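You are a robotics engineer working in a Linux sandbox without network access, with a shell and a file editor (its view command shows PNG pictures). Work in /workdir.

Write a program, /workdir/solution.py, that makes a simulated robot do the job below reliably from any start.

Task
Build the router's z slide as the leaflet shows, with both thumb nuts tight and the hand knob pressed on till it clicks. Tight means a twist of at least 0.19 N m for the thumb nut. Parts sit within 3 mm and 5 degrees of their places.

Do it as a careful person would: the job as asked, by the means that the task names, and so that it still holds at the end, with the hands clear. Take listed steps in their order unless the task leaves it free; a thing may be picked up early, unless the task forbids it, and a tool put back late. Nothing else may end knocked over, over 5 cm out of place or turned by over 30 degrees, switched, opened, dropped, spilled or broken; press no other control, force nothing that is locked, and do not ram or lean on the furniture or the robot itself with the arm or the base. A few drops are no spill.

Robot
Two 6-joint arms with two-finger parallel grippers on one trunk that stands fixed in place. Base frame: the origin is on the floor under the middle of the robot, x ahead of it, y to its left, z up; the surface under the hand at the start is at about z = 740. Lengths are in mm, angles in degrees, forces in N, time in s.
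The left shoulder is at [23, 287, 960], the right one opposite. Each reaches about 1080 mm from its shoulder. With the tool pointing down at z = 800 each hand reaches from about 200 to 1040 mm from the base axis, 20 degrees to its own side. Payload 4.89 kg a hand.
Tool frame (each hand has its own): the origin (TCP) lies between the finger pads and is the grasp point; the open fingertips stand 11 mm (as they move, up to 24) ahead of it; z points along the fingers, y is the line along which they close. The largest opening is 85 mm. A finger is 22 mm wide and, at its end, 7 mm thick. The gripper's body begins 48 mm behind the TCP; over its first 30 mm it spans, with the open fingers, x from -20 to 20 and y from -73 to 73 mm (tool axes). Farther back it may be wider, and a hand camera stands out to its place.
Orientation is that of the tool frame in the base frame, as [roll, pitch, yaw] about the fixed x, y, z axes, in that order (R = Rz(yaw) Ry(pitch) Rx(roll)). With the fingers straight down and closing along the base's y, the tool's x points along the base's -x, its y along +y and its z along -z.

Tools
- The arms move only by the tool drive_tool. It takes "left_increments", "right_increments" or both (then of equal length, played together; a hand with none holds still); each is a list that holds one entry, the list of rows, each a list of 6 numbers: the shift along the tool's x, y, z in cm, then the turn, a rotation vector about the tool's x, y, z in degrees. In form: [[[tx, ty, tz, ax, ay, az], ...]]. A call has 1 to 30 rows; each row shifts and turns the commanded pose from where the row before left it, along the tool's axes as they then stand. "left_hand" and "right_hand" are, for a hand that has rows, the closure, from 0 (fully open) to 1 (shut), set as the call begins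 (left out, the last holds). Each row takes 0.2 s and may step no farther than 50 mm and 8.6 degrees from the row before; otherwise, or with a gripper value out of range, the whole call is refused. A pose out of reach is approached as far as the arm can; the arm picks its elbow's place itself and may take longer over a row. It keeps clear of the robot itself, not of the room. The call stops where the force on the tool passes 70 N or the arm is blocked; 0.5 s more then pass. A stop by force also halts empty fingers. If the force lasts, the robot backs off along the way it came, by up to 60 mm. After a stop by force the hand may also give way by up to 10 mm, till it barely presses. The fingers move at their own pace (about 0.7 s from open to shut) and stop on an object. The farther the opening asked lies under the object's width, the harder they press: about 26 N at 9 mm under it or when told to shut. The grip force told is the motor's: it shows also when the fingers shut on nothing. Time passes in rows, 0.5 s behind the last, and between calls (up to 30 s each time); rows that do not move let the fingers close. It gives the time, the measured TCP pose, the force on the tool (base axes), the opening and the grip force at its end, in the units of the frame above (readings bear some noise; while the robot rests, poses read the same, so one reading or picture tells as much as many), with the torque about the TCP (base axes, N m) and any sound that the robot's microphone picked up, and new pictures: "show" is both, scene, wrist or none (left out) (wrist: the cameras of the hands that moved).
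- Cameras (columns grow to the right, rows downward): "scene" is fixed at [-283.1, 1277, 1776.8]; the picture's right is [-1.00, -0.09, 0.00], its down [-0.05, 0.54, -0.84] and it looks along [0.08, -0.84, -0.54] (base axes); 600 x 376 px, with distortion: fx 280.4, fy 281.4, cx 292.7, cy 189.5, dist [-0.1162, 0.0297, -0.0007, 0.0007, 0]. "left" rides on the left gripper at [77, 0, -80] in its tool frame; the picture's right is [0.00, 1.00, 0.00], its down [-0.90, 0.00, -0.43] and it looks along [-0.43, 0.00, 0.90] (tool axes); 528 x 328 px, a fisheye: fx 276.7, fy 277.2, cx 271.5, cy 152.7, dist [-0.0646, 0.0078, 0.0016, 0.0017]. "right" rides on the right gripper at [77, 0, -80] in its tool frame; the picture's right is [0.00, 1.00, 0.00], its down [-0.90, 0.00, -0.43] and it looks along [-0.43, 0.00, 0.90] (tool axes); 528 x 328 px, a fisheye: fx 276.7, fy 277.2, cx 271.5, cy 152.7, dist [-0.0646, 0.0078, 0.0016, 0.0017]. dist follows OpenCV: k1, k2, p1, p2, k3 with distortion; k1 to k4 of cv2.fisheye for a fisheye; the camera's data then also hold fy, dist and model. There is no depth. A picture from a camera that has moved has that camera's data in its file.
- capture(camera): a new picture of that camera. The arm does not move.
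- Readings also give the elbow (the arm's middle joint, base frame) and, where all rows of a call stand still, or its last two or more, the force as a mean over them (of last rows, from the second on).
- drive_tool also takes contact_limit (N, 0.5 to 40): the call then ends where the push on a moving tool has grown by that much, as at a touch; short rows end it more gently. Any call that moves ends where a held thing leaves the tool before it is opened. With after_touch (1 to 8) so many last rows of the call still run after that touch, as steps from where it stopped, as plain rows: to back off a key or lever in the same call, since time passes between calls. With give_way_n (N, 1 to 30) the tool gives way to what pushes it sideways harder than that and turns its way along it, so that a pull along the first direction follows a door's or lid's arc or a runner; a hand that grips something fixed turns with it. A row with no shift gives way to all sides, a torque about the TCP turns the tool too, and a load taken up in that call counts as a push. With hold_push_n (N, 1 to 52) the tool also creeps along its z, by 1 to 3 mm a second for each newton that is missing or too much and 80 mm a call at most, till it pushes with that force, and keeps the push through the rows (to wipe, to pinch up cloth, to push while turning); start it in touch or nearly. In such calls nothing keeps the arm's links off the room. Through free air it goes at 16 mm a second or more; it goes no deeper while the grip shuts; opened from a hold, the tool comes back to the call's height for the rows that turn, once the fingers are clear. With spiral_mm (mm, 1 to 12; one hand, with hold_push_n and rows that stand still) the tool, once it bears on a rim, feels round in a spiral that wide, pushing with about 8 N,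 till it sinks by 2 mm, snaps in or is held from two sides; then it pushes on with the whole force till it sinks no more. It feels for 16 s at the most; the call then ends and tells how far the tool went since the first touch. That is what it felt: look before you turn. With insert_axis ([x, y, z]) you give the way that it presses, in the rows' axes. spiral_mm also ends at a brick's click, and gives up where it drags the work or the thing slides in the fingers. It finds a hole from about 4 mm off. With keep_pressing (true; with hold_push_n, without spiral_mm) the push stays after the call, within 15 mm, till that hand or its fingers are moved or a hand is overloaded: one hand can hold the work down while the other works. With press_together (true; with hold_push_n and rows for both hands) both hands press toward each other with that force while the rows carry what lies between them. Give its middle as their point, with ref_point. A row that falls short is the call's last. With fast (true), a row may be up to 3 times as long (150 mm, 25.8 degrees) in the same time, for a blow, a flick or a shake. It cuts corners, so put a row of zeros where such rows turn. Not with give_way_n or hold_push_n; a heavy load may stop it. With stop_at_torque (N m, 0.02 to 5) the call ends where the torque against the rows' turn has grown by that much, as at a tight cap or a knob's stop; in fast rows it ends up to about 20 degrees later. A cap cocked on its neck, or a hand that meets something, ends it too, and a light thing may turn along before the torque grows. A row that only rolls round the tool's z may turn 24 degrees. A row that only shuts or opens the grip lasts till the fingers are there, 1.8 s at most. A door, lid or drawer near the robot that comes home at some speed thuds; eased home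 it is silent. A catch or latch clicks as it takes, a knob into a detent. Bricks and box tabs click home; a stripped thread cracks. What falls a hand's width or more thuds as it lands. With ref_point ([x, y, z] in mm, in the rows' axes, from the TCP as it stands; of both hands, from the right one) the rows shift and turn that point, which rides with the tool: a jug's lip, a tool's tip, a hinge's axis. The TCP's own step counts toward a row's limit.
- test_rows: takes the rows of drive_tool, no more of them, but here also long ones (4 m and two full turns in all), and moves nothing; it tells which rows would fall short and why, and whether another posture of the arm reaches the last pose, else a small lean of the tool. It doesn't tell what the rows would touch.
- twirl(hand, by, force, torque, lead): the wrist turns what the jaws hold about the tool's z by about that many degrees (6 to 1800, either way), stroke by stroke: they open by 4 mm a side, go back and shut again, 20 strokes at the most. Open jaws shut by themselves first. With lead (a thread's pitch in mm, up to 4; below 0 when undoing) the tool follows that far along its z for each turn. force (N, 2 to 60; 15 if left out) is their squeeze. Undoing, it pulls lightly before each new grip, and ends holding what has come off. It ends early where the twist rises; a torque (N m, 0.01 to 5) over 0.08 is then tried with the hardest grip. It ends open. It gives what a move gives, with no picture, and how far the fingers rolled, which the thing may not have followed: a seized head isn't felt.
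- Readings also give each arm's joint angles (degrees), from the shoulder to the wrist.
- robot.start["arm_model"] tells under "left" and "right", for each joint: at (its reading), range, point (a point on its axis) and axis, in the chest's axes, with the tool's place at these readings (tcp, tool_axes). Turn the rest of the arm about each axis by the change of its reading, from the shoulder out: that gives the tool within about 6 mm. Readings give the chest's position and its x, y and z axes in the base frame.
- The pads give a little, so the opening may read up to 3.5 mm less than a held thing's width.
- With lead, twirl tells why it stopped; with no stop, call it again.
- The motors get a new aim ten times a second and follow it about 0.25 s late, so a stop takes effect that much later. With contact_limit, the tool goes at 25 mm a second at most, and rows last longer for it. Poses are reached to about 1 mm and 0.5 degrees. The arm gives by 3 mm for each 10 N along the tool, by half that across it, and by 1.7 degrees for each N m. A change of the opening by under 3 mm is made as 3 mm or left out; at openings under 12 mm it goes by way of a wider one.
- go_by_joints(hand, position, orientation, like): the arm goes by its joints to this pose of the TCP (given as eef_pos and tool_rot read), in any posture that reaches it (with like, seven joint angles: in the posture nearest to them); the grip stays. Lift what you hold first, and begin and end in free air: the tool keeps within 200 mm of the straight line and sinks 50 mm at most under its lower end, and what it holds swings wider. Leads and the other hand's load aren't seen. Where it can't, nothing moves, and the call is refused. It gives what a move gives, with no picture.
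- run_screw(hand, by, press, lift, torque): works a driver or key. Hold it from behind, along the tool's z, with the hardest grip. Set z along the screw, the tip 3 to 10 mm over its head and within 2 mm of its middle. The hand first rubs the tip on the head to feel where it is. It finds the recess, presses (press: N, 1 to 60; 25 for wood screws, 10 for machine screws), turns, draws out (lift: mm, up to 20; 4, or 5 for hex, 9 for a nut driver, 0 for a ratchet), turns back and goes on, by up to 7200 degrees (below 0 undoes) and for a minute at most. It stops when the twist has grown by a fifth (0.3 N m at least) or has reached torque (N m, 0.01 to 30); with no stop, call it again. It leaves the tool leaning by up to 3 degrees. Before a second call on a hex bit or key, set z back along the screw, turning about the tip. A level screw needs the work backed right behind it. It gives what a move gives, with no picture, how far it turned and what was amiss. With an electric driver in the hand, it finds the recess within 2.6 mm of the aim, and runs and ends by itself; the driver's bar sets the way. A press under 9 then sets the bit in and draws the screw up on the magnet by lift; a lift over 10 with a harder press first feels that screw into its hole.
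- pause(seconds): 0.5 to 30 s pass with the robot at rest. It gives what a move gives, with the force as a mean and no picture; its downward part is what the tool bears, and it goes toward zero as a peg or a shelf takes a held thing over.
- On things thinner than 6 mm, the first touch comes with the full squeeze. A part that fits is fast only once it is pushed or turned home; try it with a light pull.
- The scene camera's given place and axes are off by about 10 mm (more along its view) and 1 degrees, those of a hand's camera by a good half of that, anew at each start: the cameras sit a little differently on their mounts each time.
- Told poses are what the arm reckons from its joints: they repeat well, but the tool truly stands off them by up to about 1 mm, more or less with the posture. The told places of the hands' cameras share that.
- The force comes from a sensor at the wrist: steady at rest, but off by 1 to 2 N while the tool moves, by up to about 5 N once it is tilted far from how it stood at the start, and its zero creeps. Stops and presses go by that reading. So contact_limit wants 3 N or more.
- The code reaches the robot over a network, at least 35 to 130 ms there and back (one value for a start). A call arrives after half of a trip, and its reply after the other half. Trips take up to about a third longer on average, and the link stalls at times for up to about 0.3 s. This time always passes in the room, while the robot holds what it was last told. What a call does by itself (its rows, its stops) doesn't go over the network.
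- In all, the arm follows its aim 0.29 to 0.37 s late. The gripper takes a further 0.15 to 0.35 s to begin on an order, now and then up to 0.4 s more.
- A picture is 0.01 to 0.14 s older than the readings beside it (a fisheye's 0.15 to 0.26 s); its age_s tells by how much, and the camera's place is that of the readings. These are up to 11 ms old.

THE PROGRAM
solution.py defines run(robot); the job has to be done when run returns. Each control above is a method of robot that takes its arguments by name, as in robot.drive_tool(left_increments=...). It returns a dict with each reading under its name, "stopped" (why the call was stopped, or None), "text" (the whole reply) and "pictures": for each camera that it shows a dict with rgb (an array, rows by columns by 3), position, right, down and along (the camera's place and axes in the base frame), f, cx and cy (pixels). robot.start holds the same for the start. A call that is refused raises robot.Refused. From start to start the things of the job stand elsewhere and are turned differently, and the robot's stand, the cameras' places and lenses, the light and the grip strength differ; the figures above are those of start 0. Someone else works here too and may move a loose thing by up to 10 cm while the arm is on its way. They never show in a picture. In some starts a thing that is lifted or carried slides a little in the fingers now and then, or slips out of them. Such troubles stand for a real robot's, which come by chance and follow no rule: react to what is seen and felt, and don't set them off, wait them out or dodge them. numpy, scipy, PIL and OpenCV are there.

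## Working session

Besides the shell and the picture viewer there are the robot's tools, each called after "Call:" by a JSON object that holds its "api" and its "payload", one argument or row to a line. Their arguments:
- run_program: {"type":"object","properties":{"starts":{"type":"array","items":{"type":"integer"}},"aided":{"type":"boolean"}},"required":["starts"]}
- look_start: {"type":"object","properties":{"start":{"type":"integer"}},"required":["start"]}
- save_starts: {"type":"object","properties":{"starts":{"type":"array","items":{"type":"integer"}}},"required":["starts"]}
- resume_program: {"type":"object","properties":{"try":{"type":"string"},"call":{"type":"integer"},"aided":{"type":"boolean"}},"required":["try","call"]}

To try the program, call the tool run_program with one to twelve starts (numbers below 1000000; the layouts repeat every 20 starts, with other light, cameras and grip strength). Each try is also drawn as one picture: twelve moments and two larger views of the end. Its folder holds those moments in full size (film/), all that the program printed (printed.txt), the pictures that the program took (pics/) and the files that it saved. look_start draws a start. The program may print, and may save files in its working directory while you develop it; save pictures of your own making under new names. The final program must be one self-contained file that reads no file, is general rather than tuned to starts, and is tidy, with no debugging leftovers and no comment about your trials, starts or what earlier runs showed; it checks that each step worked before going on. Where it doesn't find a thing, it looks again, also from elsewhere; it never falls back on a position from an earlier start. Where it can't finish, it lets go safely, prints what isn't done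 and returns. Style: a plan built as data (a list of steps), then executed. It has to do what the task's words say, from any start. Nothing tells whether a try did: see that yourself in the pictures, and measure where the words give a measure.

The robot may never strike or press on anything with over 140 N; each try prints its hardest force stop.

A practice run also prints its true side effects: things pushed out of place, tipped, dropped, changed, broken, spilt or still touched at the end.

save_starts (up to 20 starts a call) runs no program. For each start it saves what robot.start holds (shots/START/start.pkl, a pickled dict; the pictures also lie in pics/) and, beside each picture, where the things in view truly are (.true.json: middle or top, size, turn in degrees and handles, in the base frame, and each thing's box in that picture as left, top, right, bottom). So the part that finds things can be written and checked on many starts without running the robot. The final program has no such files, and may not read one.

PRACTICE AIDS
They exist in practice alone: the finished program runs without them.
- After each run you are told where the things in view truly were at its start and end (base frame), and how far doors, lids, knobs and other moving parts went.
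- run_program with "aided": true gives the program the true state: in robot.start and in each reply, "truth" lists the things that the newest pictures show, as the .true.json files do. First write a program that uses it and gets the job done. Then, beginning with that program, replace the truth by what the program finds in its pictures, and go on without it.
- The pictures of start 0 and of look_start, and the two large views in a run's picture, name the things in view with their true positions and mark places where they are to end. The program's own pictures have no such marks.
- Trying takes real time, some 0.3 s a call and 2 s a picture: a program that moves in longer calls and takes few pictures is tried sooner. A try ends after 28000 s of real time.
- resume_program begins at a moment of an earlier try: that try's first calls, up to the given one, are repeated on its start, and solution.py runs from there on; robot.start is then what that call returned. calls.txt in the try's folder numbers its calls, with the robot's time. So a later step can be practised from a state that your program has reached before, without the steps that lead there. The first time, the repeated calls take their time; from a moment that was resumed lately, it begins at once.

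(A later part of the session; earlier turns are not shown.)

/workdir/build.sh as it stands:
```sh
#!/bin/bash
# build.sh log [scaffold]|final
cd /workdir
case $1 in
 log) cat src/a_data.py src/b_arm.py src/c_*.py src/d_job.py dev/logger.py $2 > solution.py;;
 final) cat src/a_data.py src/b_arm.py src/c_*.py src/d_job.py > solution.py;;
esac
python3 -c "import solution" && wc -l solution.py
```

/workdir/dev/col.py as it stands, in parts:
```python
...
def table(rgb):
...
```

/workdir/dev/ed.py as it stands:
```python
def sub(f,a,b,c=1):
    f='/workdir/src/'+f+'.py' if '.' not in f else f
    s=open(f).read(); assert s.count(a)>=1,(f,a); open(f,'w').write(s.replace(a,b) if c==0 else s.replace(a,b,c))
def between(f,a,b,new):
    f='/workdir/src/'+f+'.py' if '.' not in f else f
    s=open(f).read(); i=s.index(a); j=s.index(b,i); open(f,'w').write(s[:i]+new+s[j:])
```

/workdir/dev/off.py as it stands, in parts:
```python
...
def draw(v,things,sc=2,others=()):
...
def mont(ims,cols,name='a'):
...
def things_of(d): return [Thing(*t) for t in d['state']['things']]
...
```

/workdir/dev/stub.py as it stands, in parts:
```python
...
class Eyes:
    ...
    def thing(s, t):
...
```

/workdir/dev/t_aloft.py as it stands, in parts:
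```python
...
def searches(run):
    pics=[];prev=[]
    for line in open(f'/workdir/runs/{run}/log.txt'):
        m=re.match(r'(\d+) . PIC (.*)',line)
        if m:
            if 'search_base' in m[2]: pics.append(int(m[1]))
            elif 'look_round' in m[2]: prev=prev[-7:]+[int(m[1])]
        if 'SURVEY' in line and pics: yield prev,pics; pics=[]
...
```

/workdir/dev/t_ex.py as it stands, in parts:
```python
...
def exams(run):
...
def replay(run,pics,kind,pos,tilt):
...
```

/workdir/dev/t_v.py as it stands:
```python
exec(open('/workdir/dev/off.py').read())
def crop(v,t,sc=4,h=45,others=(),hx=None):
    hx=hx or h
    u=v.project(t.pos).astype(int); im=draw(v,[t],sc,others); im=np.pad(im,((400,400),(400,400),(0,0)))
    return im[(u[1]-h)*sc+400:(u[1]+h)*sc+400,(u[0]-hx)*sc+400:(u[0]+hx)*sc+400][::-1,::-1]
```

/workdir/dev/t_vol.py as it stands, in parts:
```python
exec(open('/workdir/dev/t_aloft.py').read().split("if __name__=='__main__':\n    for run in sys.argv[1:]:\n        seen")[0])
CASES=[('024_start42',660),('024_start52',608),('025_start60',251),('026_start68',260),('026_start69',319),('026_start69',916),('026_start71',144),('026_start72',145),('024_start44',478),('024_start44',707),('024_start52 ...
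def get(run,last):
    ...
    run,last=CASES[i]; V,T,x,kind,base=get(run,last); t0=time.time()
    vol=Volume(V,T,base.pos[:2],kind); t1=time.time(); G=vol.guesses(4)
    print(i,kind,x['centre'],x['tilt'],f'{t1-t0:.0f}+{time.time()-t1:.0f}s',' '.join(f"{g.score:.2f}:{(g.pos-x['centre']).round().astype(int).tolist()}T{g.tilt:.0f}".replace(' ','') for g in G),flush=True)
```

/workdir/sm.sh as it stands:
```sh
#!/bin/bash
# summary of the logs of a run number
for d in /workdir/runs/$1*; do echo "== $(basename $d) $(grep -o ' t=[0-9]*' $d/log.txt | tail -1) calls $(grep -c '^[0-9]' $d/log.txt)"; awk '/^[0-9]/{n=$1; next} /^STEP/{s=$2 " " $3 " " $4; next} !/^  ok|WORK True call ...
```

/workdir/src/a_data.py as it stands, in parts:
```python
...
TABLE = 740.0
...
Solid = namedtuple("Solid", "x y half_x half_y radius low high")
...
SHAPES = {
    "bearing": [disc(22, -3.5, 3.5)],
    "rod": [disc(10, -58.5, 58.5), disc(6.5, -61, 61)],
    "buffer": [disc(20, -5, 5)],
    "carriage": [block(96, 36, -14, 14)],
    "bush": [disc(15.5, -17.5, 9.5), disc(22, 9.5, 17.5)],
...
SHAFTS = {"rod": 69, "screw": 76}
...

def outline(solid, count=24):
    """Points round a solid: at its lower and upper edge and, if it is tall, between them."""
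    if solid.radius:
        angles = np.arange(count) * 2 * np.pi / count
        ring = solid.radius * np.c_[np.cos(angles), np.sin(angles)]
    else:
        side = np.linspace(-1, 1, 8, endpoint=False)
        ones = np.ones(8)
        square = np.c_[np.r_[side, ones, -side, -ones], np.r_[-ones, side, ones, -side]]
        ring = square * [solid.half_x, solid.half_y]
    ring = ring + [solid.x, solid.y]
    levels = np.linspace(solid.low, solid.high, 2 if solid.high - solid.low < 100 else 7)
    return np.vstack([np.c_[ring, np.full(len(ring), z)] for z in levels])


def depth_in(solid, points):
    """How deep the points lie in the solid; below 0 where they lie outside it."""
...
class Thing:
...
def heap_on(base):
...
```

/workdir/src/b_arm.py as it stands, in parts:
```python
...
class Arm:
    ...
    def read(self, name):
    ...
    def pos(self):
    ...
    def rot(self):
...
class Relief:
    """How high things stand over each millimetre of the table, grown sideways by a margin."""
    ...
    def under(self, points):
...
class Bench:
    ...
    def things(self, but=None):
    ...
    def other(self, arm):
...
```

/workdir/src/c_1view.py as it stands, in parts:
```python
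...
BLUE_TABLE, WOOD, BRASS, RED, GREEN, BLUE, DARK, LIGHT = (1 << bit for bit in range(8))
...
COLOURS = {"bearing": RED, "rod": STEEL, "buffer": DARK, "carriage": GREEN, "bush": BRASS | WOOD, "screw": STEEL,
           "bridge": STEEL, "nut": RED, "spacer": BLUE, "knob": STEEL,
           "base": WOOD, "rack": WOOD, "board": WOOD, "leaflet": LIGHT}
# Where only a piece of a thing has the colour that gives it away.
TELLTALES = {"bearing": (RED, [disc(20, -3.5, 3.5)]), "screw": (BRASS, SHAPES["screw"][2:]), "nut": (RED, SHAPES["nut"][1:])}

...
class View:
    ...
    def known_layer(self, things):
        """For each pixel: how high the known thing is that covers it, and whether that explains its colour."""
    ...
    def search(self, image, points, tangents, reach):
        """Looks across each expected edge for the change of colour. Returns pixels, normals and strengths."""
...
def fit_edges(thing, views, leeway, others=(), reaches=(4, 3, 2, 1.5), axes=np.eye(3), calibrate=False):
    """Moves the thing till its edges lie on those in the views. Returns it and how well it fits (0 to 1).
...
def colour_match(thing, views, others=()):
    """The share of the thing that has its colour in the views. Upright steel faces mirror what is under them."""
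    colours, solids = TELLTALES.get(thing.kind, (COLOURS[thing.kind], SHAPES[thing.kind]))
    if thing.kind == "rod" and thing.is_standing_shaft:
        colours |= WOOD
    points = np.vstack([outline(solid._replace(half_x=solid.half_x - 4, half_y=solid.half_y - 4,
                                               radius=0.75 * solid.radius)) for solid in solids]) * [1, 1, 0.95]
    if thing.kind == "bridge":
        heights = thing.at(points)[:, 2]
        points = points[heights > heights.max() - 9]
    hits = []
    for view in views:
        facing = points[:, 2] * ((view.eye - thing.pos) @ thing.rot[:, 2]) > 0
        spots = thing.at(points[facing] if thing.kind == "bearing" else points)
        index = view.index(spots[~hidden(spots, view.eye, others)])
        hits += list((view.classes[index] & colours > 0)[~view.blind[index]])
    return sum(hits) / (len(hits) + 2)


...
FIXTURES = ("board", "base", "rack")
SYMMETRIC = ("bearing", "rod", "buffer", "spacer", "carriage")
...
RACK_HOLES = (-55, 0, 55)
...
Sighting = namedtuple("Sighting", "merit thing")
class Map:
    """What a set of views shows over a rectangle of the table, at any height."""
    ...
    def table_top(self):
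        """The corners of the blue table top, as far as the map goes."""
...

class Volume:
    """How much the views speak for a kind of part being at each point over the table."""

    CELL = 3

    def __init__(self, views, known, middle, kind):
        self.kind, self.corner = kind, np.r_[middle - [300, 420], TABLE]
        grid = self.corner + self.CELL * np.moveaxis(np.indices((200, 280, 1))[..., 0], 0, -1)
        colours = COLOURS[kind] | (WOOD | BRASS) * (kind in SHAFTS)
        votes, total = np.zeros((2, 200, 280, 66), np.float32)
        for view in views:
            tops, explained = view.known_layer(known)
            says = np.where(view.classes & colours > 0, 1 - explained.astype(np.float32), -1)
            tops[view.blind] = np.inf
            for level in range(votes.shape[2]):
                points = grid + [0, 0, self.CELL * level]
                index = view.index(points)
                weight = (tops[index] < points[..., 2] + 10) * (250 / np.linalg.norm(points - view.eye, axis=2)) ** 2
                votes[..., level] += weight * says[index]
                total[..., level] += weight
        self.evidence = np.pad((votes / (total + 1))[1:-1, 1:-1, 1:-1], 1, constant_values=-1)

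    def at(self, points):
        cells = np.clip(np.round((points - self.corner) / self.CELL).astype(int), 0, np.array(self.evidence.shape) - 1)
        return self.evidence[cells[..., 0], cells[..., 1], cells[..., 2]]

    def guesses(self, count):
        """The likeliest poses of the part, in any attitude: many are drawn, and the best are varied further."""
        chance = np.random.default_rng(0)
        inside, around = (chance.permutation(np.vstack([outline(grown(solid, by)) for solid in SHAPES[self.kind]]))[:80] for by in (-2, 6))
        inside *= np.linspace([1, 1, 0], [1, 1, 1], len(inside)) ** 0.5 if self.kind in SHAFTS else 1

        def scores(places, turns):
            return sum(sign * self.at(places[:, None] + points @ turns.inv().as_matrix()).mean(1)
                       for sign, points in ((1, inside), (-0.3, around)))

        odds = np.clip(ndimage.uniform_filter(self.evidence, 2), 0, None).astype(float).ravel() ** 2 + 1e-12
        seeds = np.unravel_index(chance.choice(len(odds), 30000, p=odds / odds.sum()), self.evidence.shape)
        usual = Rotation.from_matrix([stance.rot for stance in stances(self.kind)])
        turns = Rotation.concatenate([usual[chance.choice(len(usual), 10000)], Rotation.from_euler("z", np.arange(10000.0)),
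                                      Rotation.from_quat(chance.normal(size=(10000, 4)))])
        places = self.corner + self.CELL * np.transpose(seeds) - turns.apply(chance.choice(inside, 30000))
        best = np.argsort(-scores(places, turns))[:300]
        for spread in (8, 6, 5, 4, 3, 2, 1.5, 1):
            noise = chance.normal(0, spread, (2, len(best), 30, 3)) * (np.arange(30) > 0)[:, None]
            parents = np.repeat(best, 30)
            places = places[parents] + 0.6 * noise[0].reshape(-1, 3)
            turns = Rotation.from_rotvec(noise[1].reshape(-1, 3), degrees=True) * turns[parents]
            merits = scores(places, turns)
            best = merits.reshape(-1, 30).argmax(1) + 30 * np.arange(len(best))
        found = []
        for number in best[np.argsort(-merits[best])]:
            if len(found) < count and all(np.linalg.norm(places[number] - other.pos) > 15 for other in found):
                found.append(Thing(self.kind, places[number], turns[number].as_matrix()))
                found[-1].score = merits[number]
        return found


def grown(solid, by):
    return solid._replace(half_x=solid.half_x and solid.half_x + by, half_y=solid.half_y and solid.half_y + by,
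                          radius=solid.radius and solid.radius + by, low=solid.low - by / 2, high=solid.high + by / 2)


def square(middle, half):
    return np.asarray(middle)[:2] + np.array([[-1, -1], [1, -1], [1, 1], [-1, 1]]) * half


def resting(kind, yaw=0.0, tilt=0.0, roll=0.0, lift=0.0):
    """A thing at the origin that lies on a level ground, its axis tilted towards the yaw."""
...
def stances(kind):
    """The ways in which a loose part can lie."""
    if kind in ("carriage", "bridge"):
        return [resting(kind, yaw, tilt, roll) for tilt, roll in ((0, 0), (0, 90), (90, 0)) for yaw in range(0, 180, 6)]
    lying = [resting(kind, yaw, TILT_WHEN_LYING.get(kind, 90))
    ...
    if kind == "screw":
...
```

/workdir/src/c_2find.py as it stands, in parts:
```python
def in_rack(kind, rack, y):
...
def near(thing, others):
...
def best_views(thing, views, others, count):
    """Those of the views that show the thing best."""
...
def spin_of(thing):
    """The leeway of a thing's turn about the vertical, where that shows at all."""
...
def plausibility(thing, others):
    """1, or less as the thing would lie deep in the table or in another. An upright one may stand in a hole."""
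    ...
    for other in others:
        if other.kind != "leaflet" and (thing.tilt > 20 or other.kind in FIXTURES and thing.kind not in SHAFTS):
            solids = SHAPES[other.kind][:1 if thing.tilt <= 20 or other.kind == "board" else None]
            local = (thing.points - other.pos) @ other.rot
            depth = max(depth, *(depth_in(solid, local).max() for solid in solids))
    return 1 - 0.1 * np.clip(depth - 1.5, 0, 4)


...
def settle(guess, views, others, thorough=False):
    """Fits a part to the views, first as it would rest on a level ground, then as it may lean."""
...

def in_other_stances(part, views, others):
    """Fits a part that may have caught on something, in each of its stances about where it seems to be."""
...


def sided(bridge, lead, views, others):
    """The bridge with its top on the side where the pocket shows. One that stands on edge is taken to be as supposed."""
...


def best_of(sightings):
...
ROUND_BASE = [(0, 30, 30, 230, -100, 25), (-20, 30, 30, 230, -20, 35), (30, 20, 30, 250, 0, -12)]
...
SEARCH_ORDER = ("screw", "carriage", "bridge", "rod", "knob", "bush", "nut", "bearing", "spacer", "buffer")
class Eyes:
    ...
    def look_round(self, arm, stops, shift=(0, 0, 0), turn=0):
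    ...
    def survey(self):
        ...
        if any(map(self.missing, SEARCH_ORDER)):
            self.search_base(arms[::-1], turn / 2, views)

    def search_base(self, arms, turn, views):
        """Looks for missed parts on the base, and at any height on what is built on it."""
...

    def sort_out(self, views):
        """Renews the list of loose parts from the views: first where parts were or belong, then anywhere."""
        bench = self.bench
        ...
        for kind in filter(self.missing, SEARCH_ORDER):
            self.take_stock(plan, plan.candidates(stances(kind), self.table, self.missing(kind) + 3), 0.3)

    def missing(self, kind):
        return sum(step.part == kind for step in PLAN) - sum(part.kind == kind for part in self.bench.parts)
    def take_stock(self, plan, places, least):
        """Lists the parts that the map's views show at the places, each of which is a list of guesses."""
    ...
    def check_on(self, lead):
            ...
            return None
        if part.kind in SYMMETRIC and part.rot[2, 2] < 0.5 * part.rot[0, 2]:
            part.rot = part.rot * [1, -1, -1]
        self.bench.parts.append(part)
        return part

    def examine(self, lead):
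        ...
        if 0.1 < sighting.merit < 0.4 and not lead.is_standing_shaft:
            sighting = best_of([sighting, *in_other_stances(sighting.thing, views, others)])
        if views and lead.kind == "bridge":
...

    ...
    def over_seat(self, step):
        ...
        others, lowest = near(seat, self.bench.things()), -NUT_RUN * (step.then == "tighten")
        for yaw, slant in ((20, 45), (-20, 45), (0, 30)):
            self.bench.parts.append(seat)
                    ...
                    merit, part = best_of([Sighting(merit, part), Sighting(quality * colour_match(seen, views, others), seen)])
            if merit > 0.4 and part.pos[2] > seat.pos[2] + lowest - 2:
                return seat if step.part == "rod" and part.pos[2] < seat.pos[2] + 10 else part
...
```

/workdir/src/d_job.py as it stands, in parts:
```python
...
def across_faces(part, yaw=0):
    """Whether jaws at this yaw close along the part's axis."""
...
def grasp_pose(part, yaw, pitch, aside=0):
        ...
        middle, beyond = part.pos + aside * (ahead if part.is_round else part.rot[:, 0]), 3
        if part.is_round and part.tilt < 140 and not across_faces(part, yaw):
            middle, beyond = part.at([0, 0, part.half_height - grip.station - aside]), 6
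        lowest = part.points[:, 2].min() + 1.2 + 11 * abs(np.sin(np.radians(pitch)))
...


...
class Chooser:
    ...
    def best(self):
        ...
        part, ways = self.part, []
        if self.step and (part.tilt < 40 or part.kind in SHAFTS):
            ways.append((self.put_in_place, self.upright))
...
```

```bash
cd /workdir && PYTHONPATH=dev python3 - <<'E'
from ed import *
between('c_1view','class Volume:','def grown(','''class Volume:
    """How much the views speak for a kind of part being at each point over the table."""

    CELL, SIZE = 3, (200, 280, 66)

    def __init__(self, views, known, table, kind):
        self.kind, self.relief = kind, Relief(known, 5)
        self.corner = np.r_[next(thing for thing in known if thing.kind == "base").pos[:2] - [300, 420], TABLE]
        grid = self.corner + self.CELL * np.moveaxis(np.indices((*self.SIZE[:2], 1))[..., 0], 0, -1)
        on_table = cv2.fillConvexPoly(np.zeros(self.SIZE[:2], np.uint8), np.int32((table - self.corner[:2])[:, ::-1] / self.CELL), 1) > 0
        colours = COLOURS[kind] | (WOOD | BRASS) * (kind in SHAFTS)
        votes, total = np.zeros((2, *self.SIZE), np.float32)
        for view in views:
            tops, explained = view.known_layer(known)
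            tops[view.blind] = np.inf
            backed = np.zeros_like(explained)
            backed[view.index(grid[on_table])] = True
            says = np.where(view.classes & colours > 0, ndimage.binary_closing(backed, iterations=4) & ~explained, -1)
            for level in range(self.SIZE[2]):
                points = grid + [0, 0, self.CELL * level]
                index = view.index(points)
                weight = (tops[index] < points[..., 2] + 10) * (250 / np.linalg.norm(points - view.eye, axis=2)) ** 2
                votes[..., level] += weight * says[index]
                total[..., level] += weight
        self.evidence = np.pad((votes / (total + 1))[1:-1, 1:-1, 1:-1], 1, constant_values=-1)

    def at(self, points):
        cells = np.clip(np.round((points - self.corner) / self.CELL).astype(int), 0, np.array(self.SIZE) - 1)
        return self.evidence[cells[..., 0], cells[..., 1], cells[..., 2]]

    def guesses(self, count):
        """The likeliest poses of the part, in any attitude: many are drawn, and the best are varied further."""
        chance = np.random.default_rng(0)
        inside, around = (chance.permutation(np.vstack([outline(grown(solid, by)) for solid in SHAPES[self.kind]]))[:80] for by in (-2, 6))
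        inside *= np.linspace([1, 1, 0], [1, 1, 1], len(inside)) ** 0.5 if self.kind in SHAFTS else 1

        def scores(places, turns):
            body, skin = (places[:, None] + points @ turns.inv().as_matrix() for points in (inside, around))
            afloat = (body[..., 2] - self.relief.under(body)).min(1)
            return self.at(body).mean(1) - 0.3 * self.at(skin).mean(1) - np.clip(afloat - 6, 0, None) / 40

        odds = np.clip(ndimage.uniform_filter(self.evidence, 2), 0, None).astype(float).ravel() ** 2 + 1e-12
        seeds = np.unravel_index(chance.choice(len(odds), 30000, p=odds / odds.sum()), self.SIZE)
        usual = Rotation.from_matrix([stance.rot for stance in stances(self.kind)])
        turns = Rotation.concatenate([usual[chance.choice(len(usual), 10000)], Rotation.from_euler("z", np.arange(10000.0)[:, None]),
                                      Rotation.from_quat(chance.normal(size=(10000, 4)))])
        places = self.corner + self.CELL * np.transpose(seeds) - turns.apply(chance.choice(inside, 30000))
        best = np.argsort(-scores(places, turns))[:300]
        for spread in (8, 6, 5, 4, 3, 2, 1.5, 1):
            noise = chance.normal(0, spread, (2, len(best), 30, 3)) * (np.arange(30) > 0)[:, None]
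            parents = np.repeat(best, 30)
            places = places[parents] + 0.6 * noise[0].reshape(-1, 3)
            turns = Rotation.from_rotvec(noise[1].reshape(-1, 3), degrees=True) * turns[parents]
            merits = scores(places, turns)
            best = merits.reshape(-1, 30).argmax(1) + 30 * np.arange(len(best))
        found = []
        for number in best[np.argsort(-merits[best])]:
            if len(found) < count and all(np.linalg.norm(places[number] - other.pos) > 15 for other in found):
                found.append(Thing(self.kind, places[number], turns[number].as_matrix()))
                found[-1].score = merits[number]
        return found


''')
E
cd dev; python3 - <<'E'
s=open('t_vol.py').read()
s=s.replace("vol=Volume(V,T,base.pos[:2],kind)","vol=Volume(V,T,Map(V[6:],T,base.at([20,0,0])[:2],(320,450),4).table_top(),kind)")
open('t_vol.py','w').write(s)
E
export OMP_NUM_THREADS=1; (python3 t_vol.py 0 1 2 3 4 5 & python3 t_vol.py 6 7 8 9 10 11; wait) | sort -n
```

```text
0 bridge [704.0, -1.0, 896.0] 33 4+1s 0.46:[0,0,2]T30 0.37:[3,-9,16]T63 0.33:[2,-24,18]T84 0.31:[-6,18,-37]T88
1 bridge [597.0, 0.0, 823.0] 0 4+1s 0.58:[1,0,1]T4 0.39:[1,-4,-13]T118 0.26:[0,-3,18]T157 0.24:[21,-16,-26]T103
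2 buffer [793.0, -7.0, 781.0] 180 4+1s 0.79:[0,1,-1]T22
3 rod [733.0, 34.0, 835.0] 0 4+1s 0.64:[189,-57,-54]T90 0.63:[187,-77,-53]T100 0.62:[200,-68,-11]T103 0.59:[202,-82,-19]T68
4 carriage [648.0, 48.0, 766.0] 99 4+1s 0.92:[1,-1,0]T101 0.55:[2,12,-10]T5 0.48:[3,-13,-10]T3 0.47:[-5,1,26]T85
5 screw [655.0, 119.0, 758.0] 88 4+1s 0.59:[281,-136,24]T87 0.56:[284,-152,22]T89 0.55:[7,-3,-4]T79 0.53:[278,-120,25]T93
6 rod [772.0, 17.0, 813.0] 0 4+1s 0.46:[155,-40,5]T48 0.45:[160,-56,-4]T40 0.42:[200,-145,-28]T91 0.42:[165,-29,-7]T129
7 rod [635.0, -32.0, 813.0] 0 4+1s 0.56:[157,-90,7]T41 0.55:[166,-87,-5]T39 0.51:[176,-86,-18]T140 0.44:[170,-102,-8]T137
8 carriage [413.0, 161.0, 764.0] 168 4+1s 0.23:[-2,1,-6]T91 0.17:[481,-121,-8]T1 0.14:[483,-53,-3]T92 0.13:[481,-105,24]T6
9 bridge [819.0, 109.0, 747.0] 180 4+1s 0.39:[0,2,5]T15 0.39:[44,-48,2]T1 0.37:[46,-31,3]T1 0.36:[17,2,3]T2
10 buffer [471.0, -69.0, 750.0] 90 4+1s 0.72:[1,-1,0]T91
11 screw [826.0, -57.0, 749.0] 95 4+1s 0.96:[-2,6,-2]T92 0.86:[-5,28,2]T82 0.84:[2,-10,-1]T87 0.79:[4,-26,-3]T93
```

```bash
cd /workdir && PYTHONPATH=dev python3 - <<'E'
from ed import *
sub('c_1view','''        colours = COLOURS[kind] | (WOOD | BRASS) * (kind in SHAFTS)
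        votes''','''        on_table &= Relief([thing for thing in known if thing.kind == "leaflet"], 0).under(grid) <= TABLE
        colours = COLOURS[kind] | (WOOD | BRASS) * (kind in SHAFTS)
        votes''')
sub('c_1view','''np.pad((votes / (total + 1))[1:-1''','''np.pad((on_table[..., None] * votes / (total + 1))[1:-1''')
E
cd dev; export OMP_NUM_THREADS=1; (python3 t_vol.py 3 5 8 & python3 t_vol.py 6 7 9; wait) | sort -n
```

```text
3 rod [733.0, 34.0, 835.0] 0 4+1s 0.38:[3,-1,1]T5 0.32:[60,189,-46]T56 0.31:[6,-1,-25]T7 0.30:[66,186,-32]T7
5 screw [655.0, 119.0, 758.0] 88 4+1s 0.56:[8,-2,-3]T80 0.53:[34,-19,-6]T100 0.44:[21,-13,19]T5 0.44:[-12,10,-3]T81
6 rod [772.0, 17.0, 813.0] 0 4+1s 0.39:[1,0,17]T1 0.35:[2,-2,2]T1 0.32:[2,-1,-15]T180 0.30:[17,241,-10]T9
7 rod [635.0, -32.0, 813.0] 0 4+1s 0.35:[1,3,-14]T176 0.34:[1,2,1]T4 0.31:[5,241,-11]T173 0.30:[18,257,-27]T44
8 carriage [413.0, 161.0, 764.0] 168 4+1s 0.21:[1,2,-8]T2 0.20:[-23,9,-3]T89 0.18:[-26,50,-7]T1 0.17:[-26,72,-8]T0
9 bridge [819.0, 109.0, 747.0] 180 4+1s 0.39:[-1,1,6]T167 0.39:[44,-52,3]T1 0.37:[46,-32,3]T1 0.34:[13,11,3]T1
```

```bash
cd /workdir && PYTHONPATH=dev python3 - <<'E'
from ed import *
between('c_2find','def in_other_stances(','def sided(','''def variants(rough):
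    """The poses that a rough guess at a part may stand for."""
    kind, both_ways = rough.kind, [rough.rot, rough.rot * [1, -1, -1]][:1 + (rough.kind not in SYMMETRIC)]
    if kind in SHAFTS:
        return [Thing(kind, rough.at([0, 0, slide]), rot) for slide in (0, 8, -8, 16, -16) for rot in both_ways]
    if rough.is_round:
        return [Thing(kind, rough.pos, rot) for rot in both_ways + [stance.rot for stance in stances(kind)]]
    return [Thing(kind, rough.pos, rough.rot @ resting(kind, roll=roll).rot) for roll in range(0, 180, 30)]


def fit_freely(rough, views, others):
    """Fits a part that may have caught on something, at any height and in any attitude."""
    others = near(rough, others)
    views, lean, sightings = best_views(rough, views, others, 6), 5 * rough.is_long, []
    for guess in variants(rough):
        seen, _ = fit_edges(guess, views, [5, 5, 5, lean, lean, spin_of(guess)], others, (12, 9, 7, 5, 4, 3))
        seen, quality = fit_edges(seen, views, [3, 3, 3, 10, 10, spin_of(guess)], others, (4, 3, 2, 2, 1.5, 1.5))
        sightings.append(Sighting(0.9 * quality * plausibility(seen, others) * colour_match(seen, views, others), seen))
    return best_of(sightings)


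''')
sub('c_2find','''best_of([sighting, *in_other_stances(sighting.thing, views, others)])''','''best_of([sighting, fit_freely(sighting.thing, views, others)])''')
sub('c_1view','''                found.append(Thing(self.kind, places[number], turns[number].as_matrix()))
''','''                found.append(Thing(self.kind, places[number], turns[number].as_matrix()))
                found[-1].rot = top_up(found[-1])
''')
sub('c_1view','''def square(middle, half):''','''def top_up(part):
    """The part's axes. Of two like ends, the one that is higher or nearer to the robot counts as its top."""
    return part.rot * [1, -1, -1] if part.kind in SYMMETRIC and part.rot[2, 2] < 0.5 * part.rot[0, 2] else part.rot


def square(middle, half):''')
sub('c_2find','''        if part.kind in SYMMETRIC and part.rot[2, 2] < 0.5 * part.rot[0, 2]:
            part.rot = part.rot * [1, -1, -1]
''','''        part.rot = top_up(part)
''')
E
cd dev; python3 - <<'E'
s=open('t_vol.py').read()
s=s[:s.index("    print(i,kind")]+'''    S=[fit_freely(g,V,T) for g in G]
    print(i,kind,x['centre'],x['tilt'],f'{time.time()-t0:.0f}s',' '.join(f"{m:.2f}/{settle(g,V,T).merit:.2f}:{(g.pos-x['centre']).round().astype(int).tolist()}T{g.tilt:.0f}".replace(' ','') for m,g in S),flush=True)
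'''
open('t_vol.py','w').write(s)
E
export OMP_NUM_THREADS=1; (python3 t_vol.py 0 1 2 3 4 5 & python3 t_vol.py 6 7 8 9 10 11; wait) | sort -n
```

```text
0 bridge [704.0, -1.0, 896.0] 33 12s 0.51/0.58:[1,0,1]T32 0.16/0.17:[4,-9,12]T56 0.13/0.16:[0,-23,19]T145 0.13/0.15:[-8,18,-36]T91
1 bridge [597.0, 0.0, 823.0] 0 15s 0.55/0.56:[0,-1,0]T179 0.32/0.31:[-2,0,-8]T7 0.17/0.28:[0,0,13]T170 0.10/0.09:[23,-12,-30]T51
2 buffer [793.0, -7.0, 781.0] 180 6s 0.42/0.52:[-1,2,0]T2
3 rod [733.0, 34.0, 835.0] 0 11s 0.46/0.55:[-1,0,1]T1 0.02/0.02:[66,193,-48]T56 0.37/0.41:[0,0,-10]T1 0.26/0.29:[62,184,-32]T4
4 carriage [648.0, 48.0, 766.0] 99 11s 0.55/0.58:[1,0,0]T82 0.26/0.34:[0,-2,13]T97 0.14/0.14:[-1,11,1]T98 0.13/0.17:[-7,10,28]T88
5 screw [655.0, 119.0, 758.0] 88 24s 0.17/0.19:[0,1,-1]T89 0.17/0.18:[41,-23,0]T88 0.07/0.08:[26,-11,18]T4 0.17/0.21:[0,1,-1]T89
6 rod [772.0, 17.0, 813.0] 0 11s 0.50/0.57:[0,-1,0]T0 0.49/0.57:[0,-1,1]T0 0.49/0.57:[0,-1,0]T0 0.28/0.25:[25,248,-3]T0
7 rod [635.0, -32.0, 813.0] 0 11s 0.58/0.68:[0,1,-2]T1 0.58/0.68:[0,1,-2]T1 0.36/0.32:[12,247,3]T1 0.02/0.02:[29,263,-52]T32
8 carriage [413.0, 161.0, 764.0] 168 9s 0.66/0.73:[0,0,-1]T12 0.11/0.16:[-19,10,-3]T15 0.07/0.06:[-21,54,-4]T144 0.01/0.02:[-27,72,-4]T123
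9 bridge [819.0, 109.0, 747.0] 180 16s 0.58/0.67:[-1,1,1]T180 0.18/0.19:[35,-55,-10]T27 0.19/0.17:[38,-28,10]T126 0.18/0.17:[9,7,2]T124
10 buffer [471.0, -69.0, 750.0] 90 6s 0.32/0.32:[-1,0,0]T90
11 screw [826.0, -57.0, 749.0] 95 24s 0.35/0.33:[0,-1,1]T95 0.36/0.34:[0,-1,1]T95 0.28/0.32:[0,-2,2]T95 0.30/0.34:[0,-1,1]T94
```

```bash
cd /workdir && PYTHONPATH=dev python3 - <<'E'
from ed import *
between('c_2find','    def search_base(','    def sort_out(','''    def search(self, arms, turn, views):
        """Looks for missed parts from close round the base, and then in any attitude and at any height."""
        views = [view for arm in arms for view in self.look_round(arm, ROUND_BASE, turn=turn)] + views
        plan = self.sort_out(views)
        for kind in filter(self.missing, SEARCH_ORDER):
            known = self.bench.things()
            guesses = Volume(views, known, self.table, kind).guesses(4)
            self.take_stock(plan, [[fit_freely(guess, views, known).thing] for guess in guesses], 0.3)

''')
sub('c_2find','self.search_base(arms','self.search(arms')
sub('c_2find','''self.missing(kind) + 3), 0.3)
''','''self.missing(kind) + 3), 0.3)
        return plan
''')
sub('c_2find','''first where parts were or belong, then anywhere."""''','''first where parts were or belong, then anywhere. Returns their map."""''')
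sub('c_1view','''                found[-1].score = merits[number]
''','')
sub('d_job','''        if self.step and (part.tilt < 40 or part.kind in SHAFTS):''','''        if self.step and part.tilt < (135 if part.kind in SHAFTS else 40):''')
sub('d_job','''        if part.is_round and part.tilt < 140 and not across_faces(part, yaw):
''','''        if part.kind == "bush" and part.tilt >= 140:
            middle = middle - 6 * part.rot[:, 2]
        if part.is_round and part.tilt < 140 and not across_faces(part, yaw):
''')
sub('c_1view','''        return [resting(kind, yaw, tilt, roll) for tilt, roll in ((0, 0), (0, 90), (90, 0)) for yaw in range(0, 180, 6)]''',
'''        ways = [(0, 0), (0, 90)] + [(90, 0)] * (kind == "carriage")
        return [resting(kind, yaw, tilt, roll) for tilt, roll in ways for yaw in range(0, 180, 6)]''')
E
sed -i "s/'search_base' in m\[2\]/'search' in m[2]/" dev/t_aloft.py
cd dev; cat > /tmp/a.py <<'E'
exec(open('/workdir/dev/t_vol.py').read().rsplit("if __name__",1)[0])
V,T,x,kind,base=get(*CASES[5])
g=Volume(V,T,Map(V[6:],T,base.at([20,0,0])[:2],(320,450),4).table_top(),kind).guesses(1)[0]
m,t=fit_freely(g,V,T); O=near(t,T); W=best_views(t,V,O,5)
s,q=fit_edges(t,W,[1,1,1,2,2,2],O,(2,1.5)); print(m,q,plausibility(s,O),colour_match(s,W,O),s.pos,s.rot[:,2])
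print([(o.kind,round(plausibility(s,[o]),2)) for o in O if plausibility(s,[o])<1])
mont([crop(v,s,2,70,O) for v in W],5)
E
OMP_NUM_THREADS=1 python3 /tmp/a.py
```

```text
0.17317797136743798 0.4920137080815054 1.0 0.4132231404958678 [655.49 120.25 756.68] [-0.85  0.53  0.02]
[]
```

View /workdir/v/a.png

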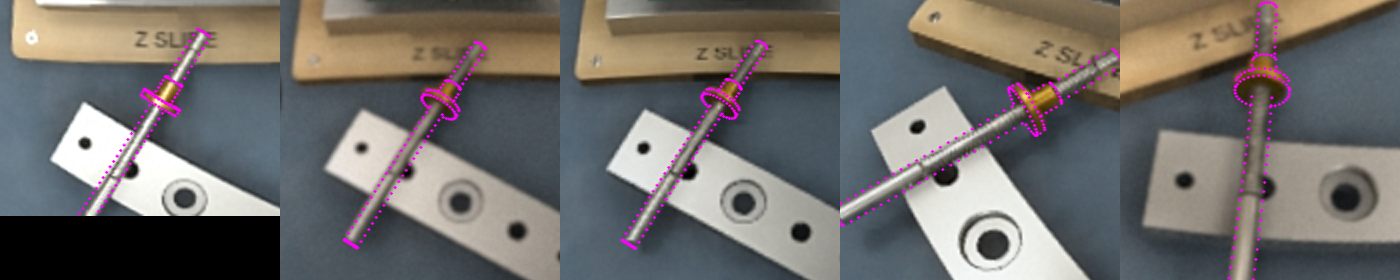

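```bash
cd /workdir && PYTHONPATH=dev python3 - <<'E'
from ed import *
sub('c_1view','''    points = np.vstack([outline(solid._replace(half_x=solid.half_x - 4, half_y=solid.half_y - 4,
                                               radius=0.75 * solid.radius)) for solid in solids]) * [1, 1, 0.95]
''','''    points = np.vstack([outline(grown(solid, -solid.radius / 4 or -4, -0.3 - (solid.high - solid.low) / 50)) for solid in solids])
''')
sub('c_1view','''(BRASS, SHAPES["screw"][2:])''','''(BRASS, SHAPES["screw"][1:])''')
between('c_1view','def grown(','def top_up(','')
sub('a_data','''def outline(''','''def grown(solid, sideways, endways):
    sizes = [size and size + sideways for size in (solid.half_x, solid.half_y, solid.radius)]
    return Solid(solid.x, solid.y, *sizes, solid.low - endways, solid.high + endways)


def outline(''')
sub('c_1view','outline(grown(solid, by))','outline(grown(solid, by, by / 2))')
sub('c_2find','''        if other.kind != "leaflet" and (thing.tilt > 20 or other.kind in FIXTURES and thing.kind not in SHAFTS):
            solids = SHAPES[other.kind][:1 if thing.tilt <= 20 or other.kind == "board" else None]
            local = (thing.points - other.pos) @ other.rot
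            depth = max(depth, *(depth_in(solid, local).max() for solid in solids))
''','''        solids = SHAPES[other.kind][:1 if other.kind == "board" else None] * (other.kind != "leaflet")
        if thing.is_standing_shaft:
            solids = solids[2:] * (other.kind == "base")
        elif thing.tilt <= 20:
            solids = solids[:1] * (other.kind in FIXTURES)
        local = (thing.points - other.pos) @ other.rot
        depth = max([depth] + [depth_in(solid, local).max() for solid in solids])
''')
E
cd dev; export OMP_NUM_THREADS=1; python3 /tmp/a.py; (python3 t_ex.py 025_start{61,65} 021_start1 026_start69 > /tmp/o1 & K="screw rod" python3 t_ex.py 022_start{25,35,37} 025_start{62,66,67} 026_start{70,73} > /tmp/o2; wait); cat /tmp/o1 /tmp/o2
```

```text
0.26989291278273436 0.4920137080815054 1.0 0.6265560165975104 [655.49 120.25 756.68] [-0.85  0.53  0.02]
[]
5/65 486 screw 0.35->0.40 [826. -58. 749.] T94/95 [ 0.1 -0.8  0.3] 
1/1 447 screw 0.41->0.38 [643. 214. 816.] T0/0 [-1.9 -0.6 -0. ] 
82 exams 2 listed 1.7 s each
2/35 453 screw 0.39->0.38 [793. 316. 816.] T0/0 [-1.7  0.8 -0. ] 
5/62 322 screw 0.41->0.37 [744. 217. 816.] T0/0 [-1.1  1.7 -0. ] 
5/66 376 screw 0.36->0.33 [646. 313. 816.] T0/0 [ 0.5 -2.1  0. ] 
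25 exams 3 listed 0.4 s each
```

```bash
cd /workdir/dev; cat > /tmp/a.py <<'E'
exec(open('/workdir/dev/t_ex.py').read().rsplit("if __name__",1)[0])
import glob,os
R=[]
for run in sorted(os.path.basename(p) for p in glob.glob('/workdir/runs/02[25]_*')):
    for pics,kind,pos,tilt,old in exams(run):
        if kind=='screw' and old>.1:
            (m,t),V,TR=replay(run,pics,kind,pos,tilt); O=[o for o in near(t,things_of(V[0].d)) if np.linalg.norm(o.pos-t.pos)>12]
            c=colour_match(t,V,O); R.append(f'{m/c:.2f}*{c:.2f}')
print(' '.join(R))
E
OMP_NUM_THREADS=1 python3 /tmp/a.py
```

```text
0.64*0.72 0.60*0.69 0.65*0.58 0.63*0.70 0.65*0.71 0.63*0.60 0.59*0.53 0.59*0.69 0.62*0.74 0.68*0.75 0.67*0.68 0.60*0.62 0.66*0.79 0.68*0.70 0.65*0.74 0.59*0.68 0.57*0.57 0.56*0.71
```

```bash
cd /workdir && PYTHONPATH=dev python3 - <<'E'
from ed import *
sub('c_1view','''    return sum(hits) / (len(hits) + 2)
''','''    return min(sum(hits) / (len(hits) + 2) * (1.4 if thing.kind == "screw" else 1), 1)
''')
sub('c_1view','''Upright steel faces mirror what is under them."""''','''Upright steel faces mirror what is under them.

    The brass of the screw is so thin that some of it always blurs into other colours.
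    """''')
E
cat > dev/margins.py <<'E'
import re,sys,glob,collections,numpy as np
D=collections.defaultdict(list)
for p in sys.argv[1:]:
    for f in glob.glob(f'/workdir/runs/{p}*/log.txt'):
        for l in open(f):
            m=re.search(r'(SEAT|EXAM|CONF q) (0\.\d+) .*?([a-z]+) \[[^]]*\] T\d+/\d+ err \[(.*)\]',l)
            if m and np.abs(np.array(m[4].split(),float)).max()<8: D[m[1][:4],m[3]].append(float(m[2]))
for w in ('EXAM','CONF','SEAT'): print(w,' | '.join(f"{k[1]} {min(v):.2f} {np.percentile(v,10):.2f} {np.median(v):.2f}" for k,v in sorted(D.items()) if k[0]==w))
E
python3 dev/margins.py 021 022 025_start6[1-7] 026
```

```text
EXAM bearing 0.59 0.65 0.75 | bridge 0.27 0.70 0.78 | buffer 0.48 0.57 0.69 | bush 0.52 0.57 0.67 | carriage 0.45 0.57 0.61 | knob 0.48 0.53 0.59 | nut 0.61 0.71 0.77 | rod 0.48 0.53 0.61 | screw 0.34 0.37 0.46 | spacer 0.59 0.65 0.70
CONF bearing 0.43 0.63 0.74 | bridge 0.72 0.75 0.81 | buffer 0.47 0.64 0.73 | bush 0.50 0.60 0.70 | carriage 0.38 0.54 0.64 | knob 0.31 0.48 0.53 | nut 0.64 0.71 0.77 | rod 0.32 0.61 0.68 | screw 0.50 0.57 0.65 | spacer 0.65 0.69 0.73
SEAT bearing 0.55 0.59 0.62 | bridge 0.69 0.69 0.74 | buffer 0.41 0.43 0.54 | bush 0.63 0.67 0.78 | carriage 0.57 0.61 0.65 | knob 0.48 0.49 0.50 | nut 0.60 0.67 0.71 | rod 0.50 0.59 0.66 | screw 0.49 0.53 0.58 | spacer 0.44 0.45 0.53
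```

```bash
cd /workdir && PYTHONPATH=dev python3 - <<'E'
from ed import *
sub('c_2find','''        for yaw, slant in ((20, 45), (-20, 45), (0, 30)):''','''        for yaw, slant, least in ((20, 45, 0.4), (-20, 45, 0.36), (0, 30, 0.32)):''')
sub('c_2find','''            if merit > 0.4 and part.pos[2] > seat''','''            if merit > least and part.pos[2] > seat''')
E
cat dev/mkres.py
```

```text
# mkres.py RUN CALL [steps] : writes /tmp/res.py, a scaffold that goes on from that call (as after a mishap)
import sys,glob,re,pickle,numpy as np
run,call=sys.argv[1],int(sys.argv[2]); n=int(sys.argv[3]) if len(sys.argv)>3 else 99
F=sorted((int(re.findall(r'p(\d+)\.pkl',f)[0]),f) for f in glob.glob(f'/workdir/runs/{run}/p*.pkl'))
M={}; st=None
for k,f in [x for x in F if x[0]>call][:1]+[x for x in F if x[0]<=call][::-1]:
    d=pickle.load(open(f,'rb')); s=d['state']; st=st or s
    M.setdefault(d['side'],(s['mount'].tolist(),s['base'][0].tolist(),s['base'][1].tolist()))
    if len(M)==2: break
T=[(k,p.tolist(),r.tolist(),f) for k,p,r,f in st['things']]
open('/tmp/res.py','w').write(f'''

def _main(job):
    b = job.bench
    for a in b.arms:
        m, p, r = {M!r}[a.side]; a.mount = np.array(m); a.base = Thing('base', np.array(p), np.array(r))
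    T = [Thing(k, np.array(p), np.array(r), f) for k, p, r, f in {T!r}]
    b.fixtures = {{t.kind: t for t in T if t.kind in (*FIXTURES, 'leaflet')}}; b.parts = [t for t in T if t.kind not in b.fixtures]
    i = [s.name for s in PLAN].index({st['step'][0]!r}); first = [1]; old = Job.bring
    def bring(s, step):
        if first: first.pop(); raise Mishap('resumed')
        return old(s, step)
    Job.bring = bring
    try:
        for step in PLAN[i:i + {n}]: job.do(step)
        print('The z slide is built.')
    except Mishap as m: print('Stopped', m)
''')
print(st['step'][0])
```

```bash
cd /workdir && python3 - <<'E'
s=open('dev/mkres.py').read()
s=s.replace("    i = [s.name","    for a in b.arms: a.skyline = Relief([*b.fixtures.values(), heap_on(a.base)] + [in_rack('screw', b.fixtures['rack'], y) for y in RACK_HOLES], 45)\n    i = [s.name")
open('dev/mkres.py','w').write(s)
E
cat > res.sh <<'E'
#!/bin/bash
cd /workdir; python3 dev/mkres.py $1 $2 ${3:-1} && ./build.sh log /tmp/res.py
E
chmod +x res.sh; grep -n "DROP" -B1 runs/026_start71/log.txt | cut -c1-60; ./sm.sh 026_start71 100 14 | tail -8;  ./res.sh 026_start68 214
```

```text
117-98 l drive hand=0.74 d=[0.0,0.0,0.0] n=1 -> t=236.6 p=[7
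118:  DROP [772.  15. 874.] off 26
195 SHOVE rod calls 0
201 MOVE right pick [ 935 -257 769 0 0] a 0 w 38.0 place [546 170 769 0 0] cost 7
230 NO MOVE
230 SHOVE rod calls 0
264 NO MOVE
264 SHOVE rod calls 0
299 NO MOVE
299 SHOVE rod calls 0
second guide rod
2045 solution.py
```

Call:
{"api": "resume_program", "payload": {
  "try": "026_start68",
  "call": 214,
  "aided": true
}}

```text
start 68: the program ran to its end; ended at 864 s after 143 calls; force stops 0; side effects: none; picture: runs/027_start68/film.png
truly, at the start (base frame, mm): ball bearing middle [741.0, -196.0, 752.0], turned -86.0 degrees; guide rod middle [795.0, 270.0, 809.0], turned -90.0 degrees; rubber buffer middle [562.0, -242.0, 745.0], turned 68.0 degrees; flanged bush middle [605.0, -241.0, 757.0], turned 103.0 degrees; ball bearing middle [790.0, -160.0, 760.0], turned -90.0 degrees; guide rod middle [795.0, 160.0, 809.0], turned -90.0 degrees; rubber buffer middle [623.0, -175.0, 745.0], turned 159.0 degrees; flanged bush middle [891.0, -143.0, 757.0], turned -93.0 degrees; carriage middle [623.0, 89.0, 754.0], turned 0.0 degrees; lead screw middle [795.0, 215.0, 816.0], turned -90.0 degrees; top bridge middle [658.0, 222.0, 747.0], turned 156.0 degrees; spacer middle [632.0, -136.0, 745.0], turned 34.0 degrees; thumb nut middle [816.0, 11.0, 748.0], turned 158.0 degrees; thumb nut middle [545.0, 22.0, 748.0], turned 87.0 degrees; hand knob middle [653.0, -43.0, 750.0], turned -7.0 degrees
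truly, at the end (base frame, mm): ball bearing middle [741.0, -196.0, 752.0], turned -86.0 degrees; guide rod middle [745.0, 34.0, 817.0], turned 13.0 degrees; rubber buffer middle [562.0, -242.0, 745.0], turned 68.0 degrees; flanged bush middle [605.0, -241.0, 757.0], turned 103.0 degrees; ball bearing middle [745.0, 0.0, 773.0], turned -60.0 degrees; guide rod middle [745.0, -34.0, 817.0], turned -157.0 degrees; rubber buffer middle [623.0, -175.0, 745.0], turned 159.0 degrees; flanged bush middle [891.0, -143.0, 757.0], turned -93.0 degrees; carriage middle [623.0, 89.0, 754.0], turned 0.0 degrees; lead screw middle [795.0, 215.0, 816.0], turned -90.0 degrees; top bridge middle [658.0, 222.0, 747.0], turned 156.0 degrees; spacer middle [632.0, -136.0, 745.0], turned 34.0 degrees; thumb nut middle [545.0, -89.0, 748.0], turned 158.0 degrees; thumb nut middle [545.0, 22.0, 748.0], turned 87.0 degrees; hand knob middle [653.0, -43.0, 750.0], turned -7.0 degrees; slide leaflet middle [1032.0, 103.0, 873.0], turned -97.0 degrees
truly, parts that move: flat box right lid wing turns from 90 (shut) to 0 (open) degrees: 0 at the start, 0 to 0 on the way, 0 at the end; flat box lid flap turns from 90 (shut) to 0 (open) degrees: 0 at the start, 0 to 0 on the way, 0 at the end
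```

```bash
cd /workdir && ./sm.sh 027 150 12; ./res.sh 026_start69 873
```

```text
== 027_start68  t=863 calls 143
 [second guide rod] second guide rod: resumed
8 SEAT 0.29 dz 4.8 None
34 EXAM 0.22 rod [743.8 36.1 817. ] T0/0 err [ 10.8 2.1 -18. ]
52 MISSING 1
72 MISSING 1
90 MISSING 1
110 MISSING 1
143 The z slide is built.
lead screw
2045 solution.py
```

Call:
{"api": "resume_program", "payload": {
  "try": "026_start69",
  "call": 873,
  "aided": true
}}

```text
start 69: the program ran to its end; ended at 2255 s after 86 calls; force stops 0; side effects: none; picture: runs/028_start69/film.png
truly, at the start (base frame, mm): ball bearing middle [732.0, -76.0, 756.0], turned -86.0 degrees; guide rod middle [795.0, 370.0, 809.0], turned -90.0 degrees; rubber buffer middle [688.0, -163.0, 745.0], turned -130.0 degrees; flanged bush middle [885.0, -220.0, 757.0], turned 54.0 degrees; ball bearing middle [790.0, -60.0, 760.0], turned -90.0 degrees; guide rod middle [795.0, 260.0, 809.0], turned -90.0 degrees; rubber buffer middle [867.0, 40.0, 745.0], turned 49.0 degrees; flanged bush middle [614.0, -14.0, 757.0], turned 24.0 degrees; carriage middle [639.0, 461.0, 754.0], turned -170.0 degrees; lead screw middle [795.0, 315.0, 816.0], turned -90.0 degrees; top bridge middle [620.0, 96.0, 747.0], turned -120.0 degrees; spacer middle [569.0, -91.0, 745.0], turned 60.0 degrees; thumb nut middle [808.0, -14.0, 748.0], turned -49.0 degrees; thumb nut middle [712.0, -225.0, 748.0], turned -16.0 degrees; hand knob middle [523.0, 83.0, 750.0], turned 89.0 degrees; motor terminal middle [720.0, -649.0, 761.0], turned -90.0 degrees
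truly, at the end (base frame, mm): ball bearing middle [732.0, -76.0, 756.0], turned -86.0 degrees; guide rod middle [745.0, 134.0, 817.0], turned 124.0 degrees; flanged bush middle [745.0, 134.0, 803.0], turned -112.0 degrees; guide rod middle [745.0, 66.0, 817.0], turned -155.0 degrees; rubber buffer middle [745.0, 65.0, 779.0], turned -44.0 degrees; flanged bush middle [745.0, 66.0, 803.0], turned -67.0 degrees; carriage middle [745.0, 100.0, 798.0], turned -90.0 degrees; lead screw middle [745.0, 100.0, 837.0], turned -145.0 degrees; top bridge middle [620.0, 96.0, 747.0], turned -120.0 degrees; spacer middle [569.0, -91.0, 745.0], turned 60.0 degrees; thumb nut middle [808.0, -14.0, 748.0], turned -49.0 degrees; hand knob middle [523.0, 83.0, 750.0], turned 89.0 degrees; slide leaflet middle [1023.0, 128.0, 873.0], turned -86.0 degrees; motor terminal middle [720.0, -649.0, 761.0], turned -90.0 degrees
truly, parts that move: flat box lid flap turns from 90 (shut) to 0 (open) degrees: 0 at the start, 0 to 0 on the way, 0 at the end
```

```bash
cd /workdir && ./sm.sh 028 150 16
```

```text
== 028_start69  t=2255 calls 86
 [lead screw ] lead screw: resumed
7 SEAT 0.00 dz None None
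24 MISSING 1
43 MISSING 1
69 HELD [-1.9 -0.1 0.2] m 0.48 screw [745.6 100.7 903. ] T1/1 err [-0.4 1.7 1. ]
86 The z slide is built.
```

```bash
cd /workdir && sed -i 's/(-20, 45, 0.36), (0, 30, 0.32)/(-20, 45, 0.38), (0, 30, 0.35)/' src/c_2find.py; grep "SURVEY\|EXAM\|SEAT" runs/027_start68/log.txt | sed 's/\(bearing\|nut\|bush\|buffer\|knob\|spacer\|carriage\|bridge\|screw\)\[[^ ]* //g' | cut -c1-150;  grep "SURVEY\|EXAM\|MOVE" runs/026_start71/log.txt | sed -n '8,16p' | sed 's/\(bearing\|nut\|bush\|buffer\|knob\|spacer\|carriage\|bridge\|screw\)\[[^ ]* //g' | cut -c1-150
```

```text
  SEAT 0.29 dz 4.8 None
  ok SURVEY 15 parts: rod[743,36,817]T0 doubt 
  EXAM 0.22 rod [743.8  36.1 817. ] T0/0 err [ 10.8   2.1 -18. ]
  ok SURVEY 14 parts: doubt 
  ok SURVEY 14 parts: doubt 
  ok SURVEY 14 parts: doubt rod
  ok SURVEY 14 parts: doubt 
  ok EXAM 0.58 rod [733.2  33.4 836.2] T0/0 err [ 0.2 -0.6  1.2]
  ok SEAT 0.68 dz 1.1 rod [743.7  33.8 817. ] T0/0 err [-1.3 -0.2 -0. ]
  ok EXAM 0.57 rod [796.2 208.8 809. ] T0/0 err [ 1.2 -1.2  0. ]
  ok MOVE left pick [796 209 864   0   0] a 0 w 10.0 place [746  15 872 -68   0] cost 5
  ok SURVEY 14 parts: rod[796,319,809]T0 doubt 
  ok SURVEY 15 parts: rod[796,319,809]T0 rod[1044,-193,745]T90 doubt 
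  ok EXAM 0.53 rod [795.9 318.5 809. ] T0/0 err [ 0.9 -1.5  0. ]
  ok MOVE left pick [796 319 864   0   0] a 0 w 10.0 place [746  15 872 -68   0] cost 5
  ok EXAM 0.49 rod [1042.7 -191.9  744.2] T90/0 err [ 271.7 -208.9  -68.8]
  NO MOVE
  NO MOVE
```

```bash
cd /workdir/dev; sed -i "s/('025_start65',473)\]/('025_start65',473),('027_start68',72),('027_start68',110)]/" t_vol.py; export OMP_NUM_THREADS=1; python3 t_vol.py 12 13; cat > /tmp/a.py <<'E'
exec(open('/workdir/dev/t_ex.py').read().rsplit("if __name__",1)[0])
run='026_start71'
e=[e for e in exams(run) if e[2][0]>1000][0]
(m,t),V,TR=replay(run,*e[:4]); print(m,t.pos); print({x['name'] for x in TR})
mont([cv2.resize(draw(v,[t],1)[::-1,::-1],None,fx=.8,fy=.8) for v in V[:3]],3)
E
python3 /tmp/a.py
```

```text
12 rod [733.0, 34.0, 835.0] 0 12s 0.04/0.04:[49,207,35]T27 0.02/0.03:[76,214,-57]T63 0.01/0.00:[59,194,-50]T54 0.01/0.01:[59,228,-51]T53
13 rod [733.0, 34.0, 835.0] 0 12s 0.55/0.58:[0,-1,1]T0 0.19/0.22:[54,175,-28]T17 0.03/0.02:[26,-166,-89]T90 0.01/0.01:[63,235,-65]T54
0.4883027365335769 [1042.71 -191.91  744.16]
{'top bridge', 'carriage', 'flanged bush', 'flat box right lid wing', 'lead screw', 'slide leaflet', 'hand knob', 'thumb nut', 'guide rod', 'rubber buffer', 'ball bearing'}
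```

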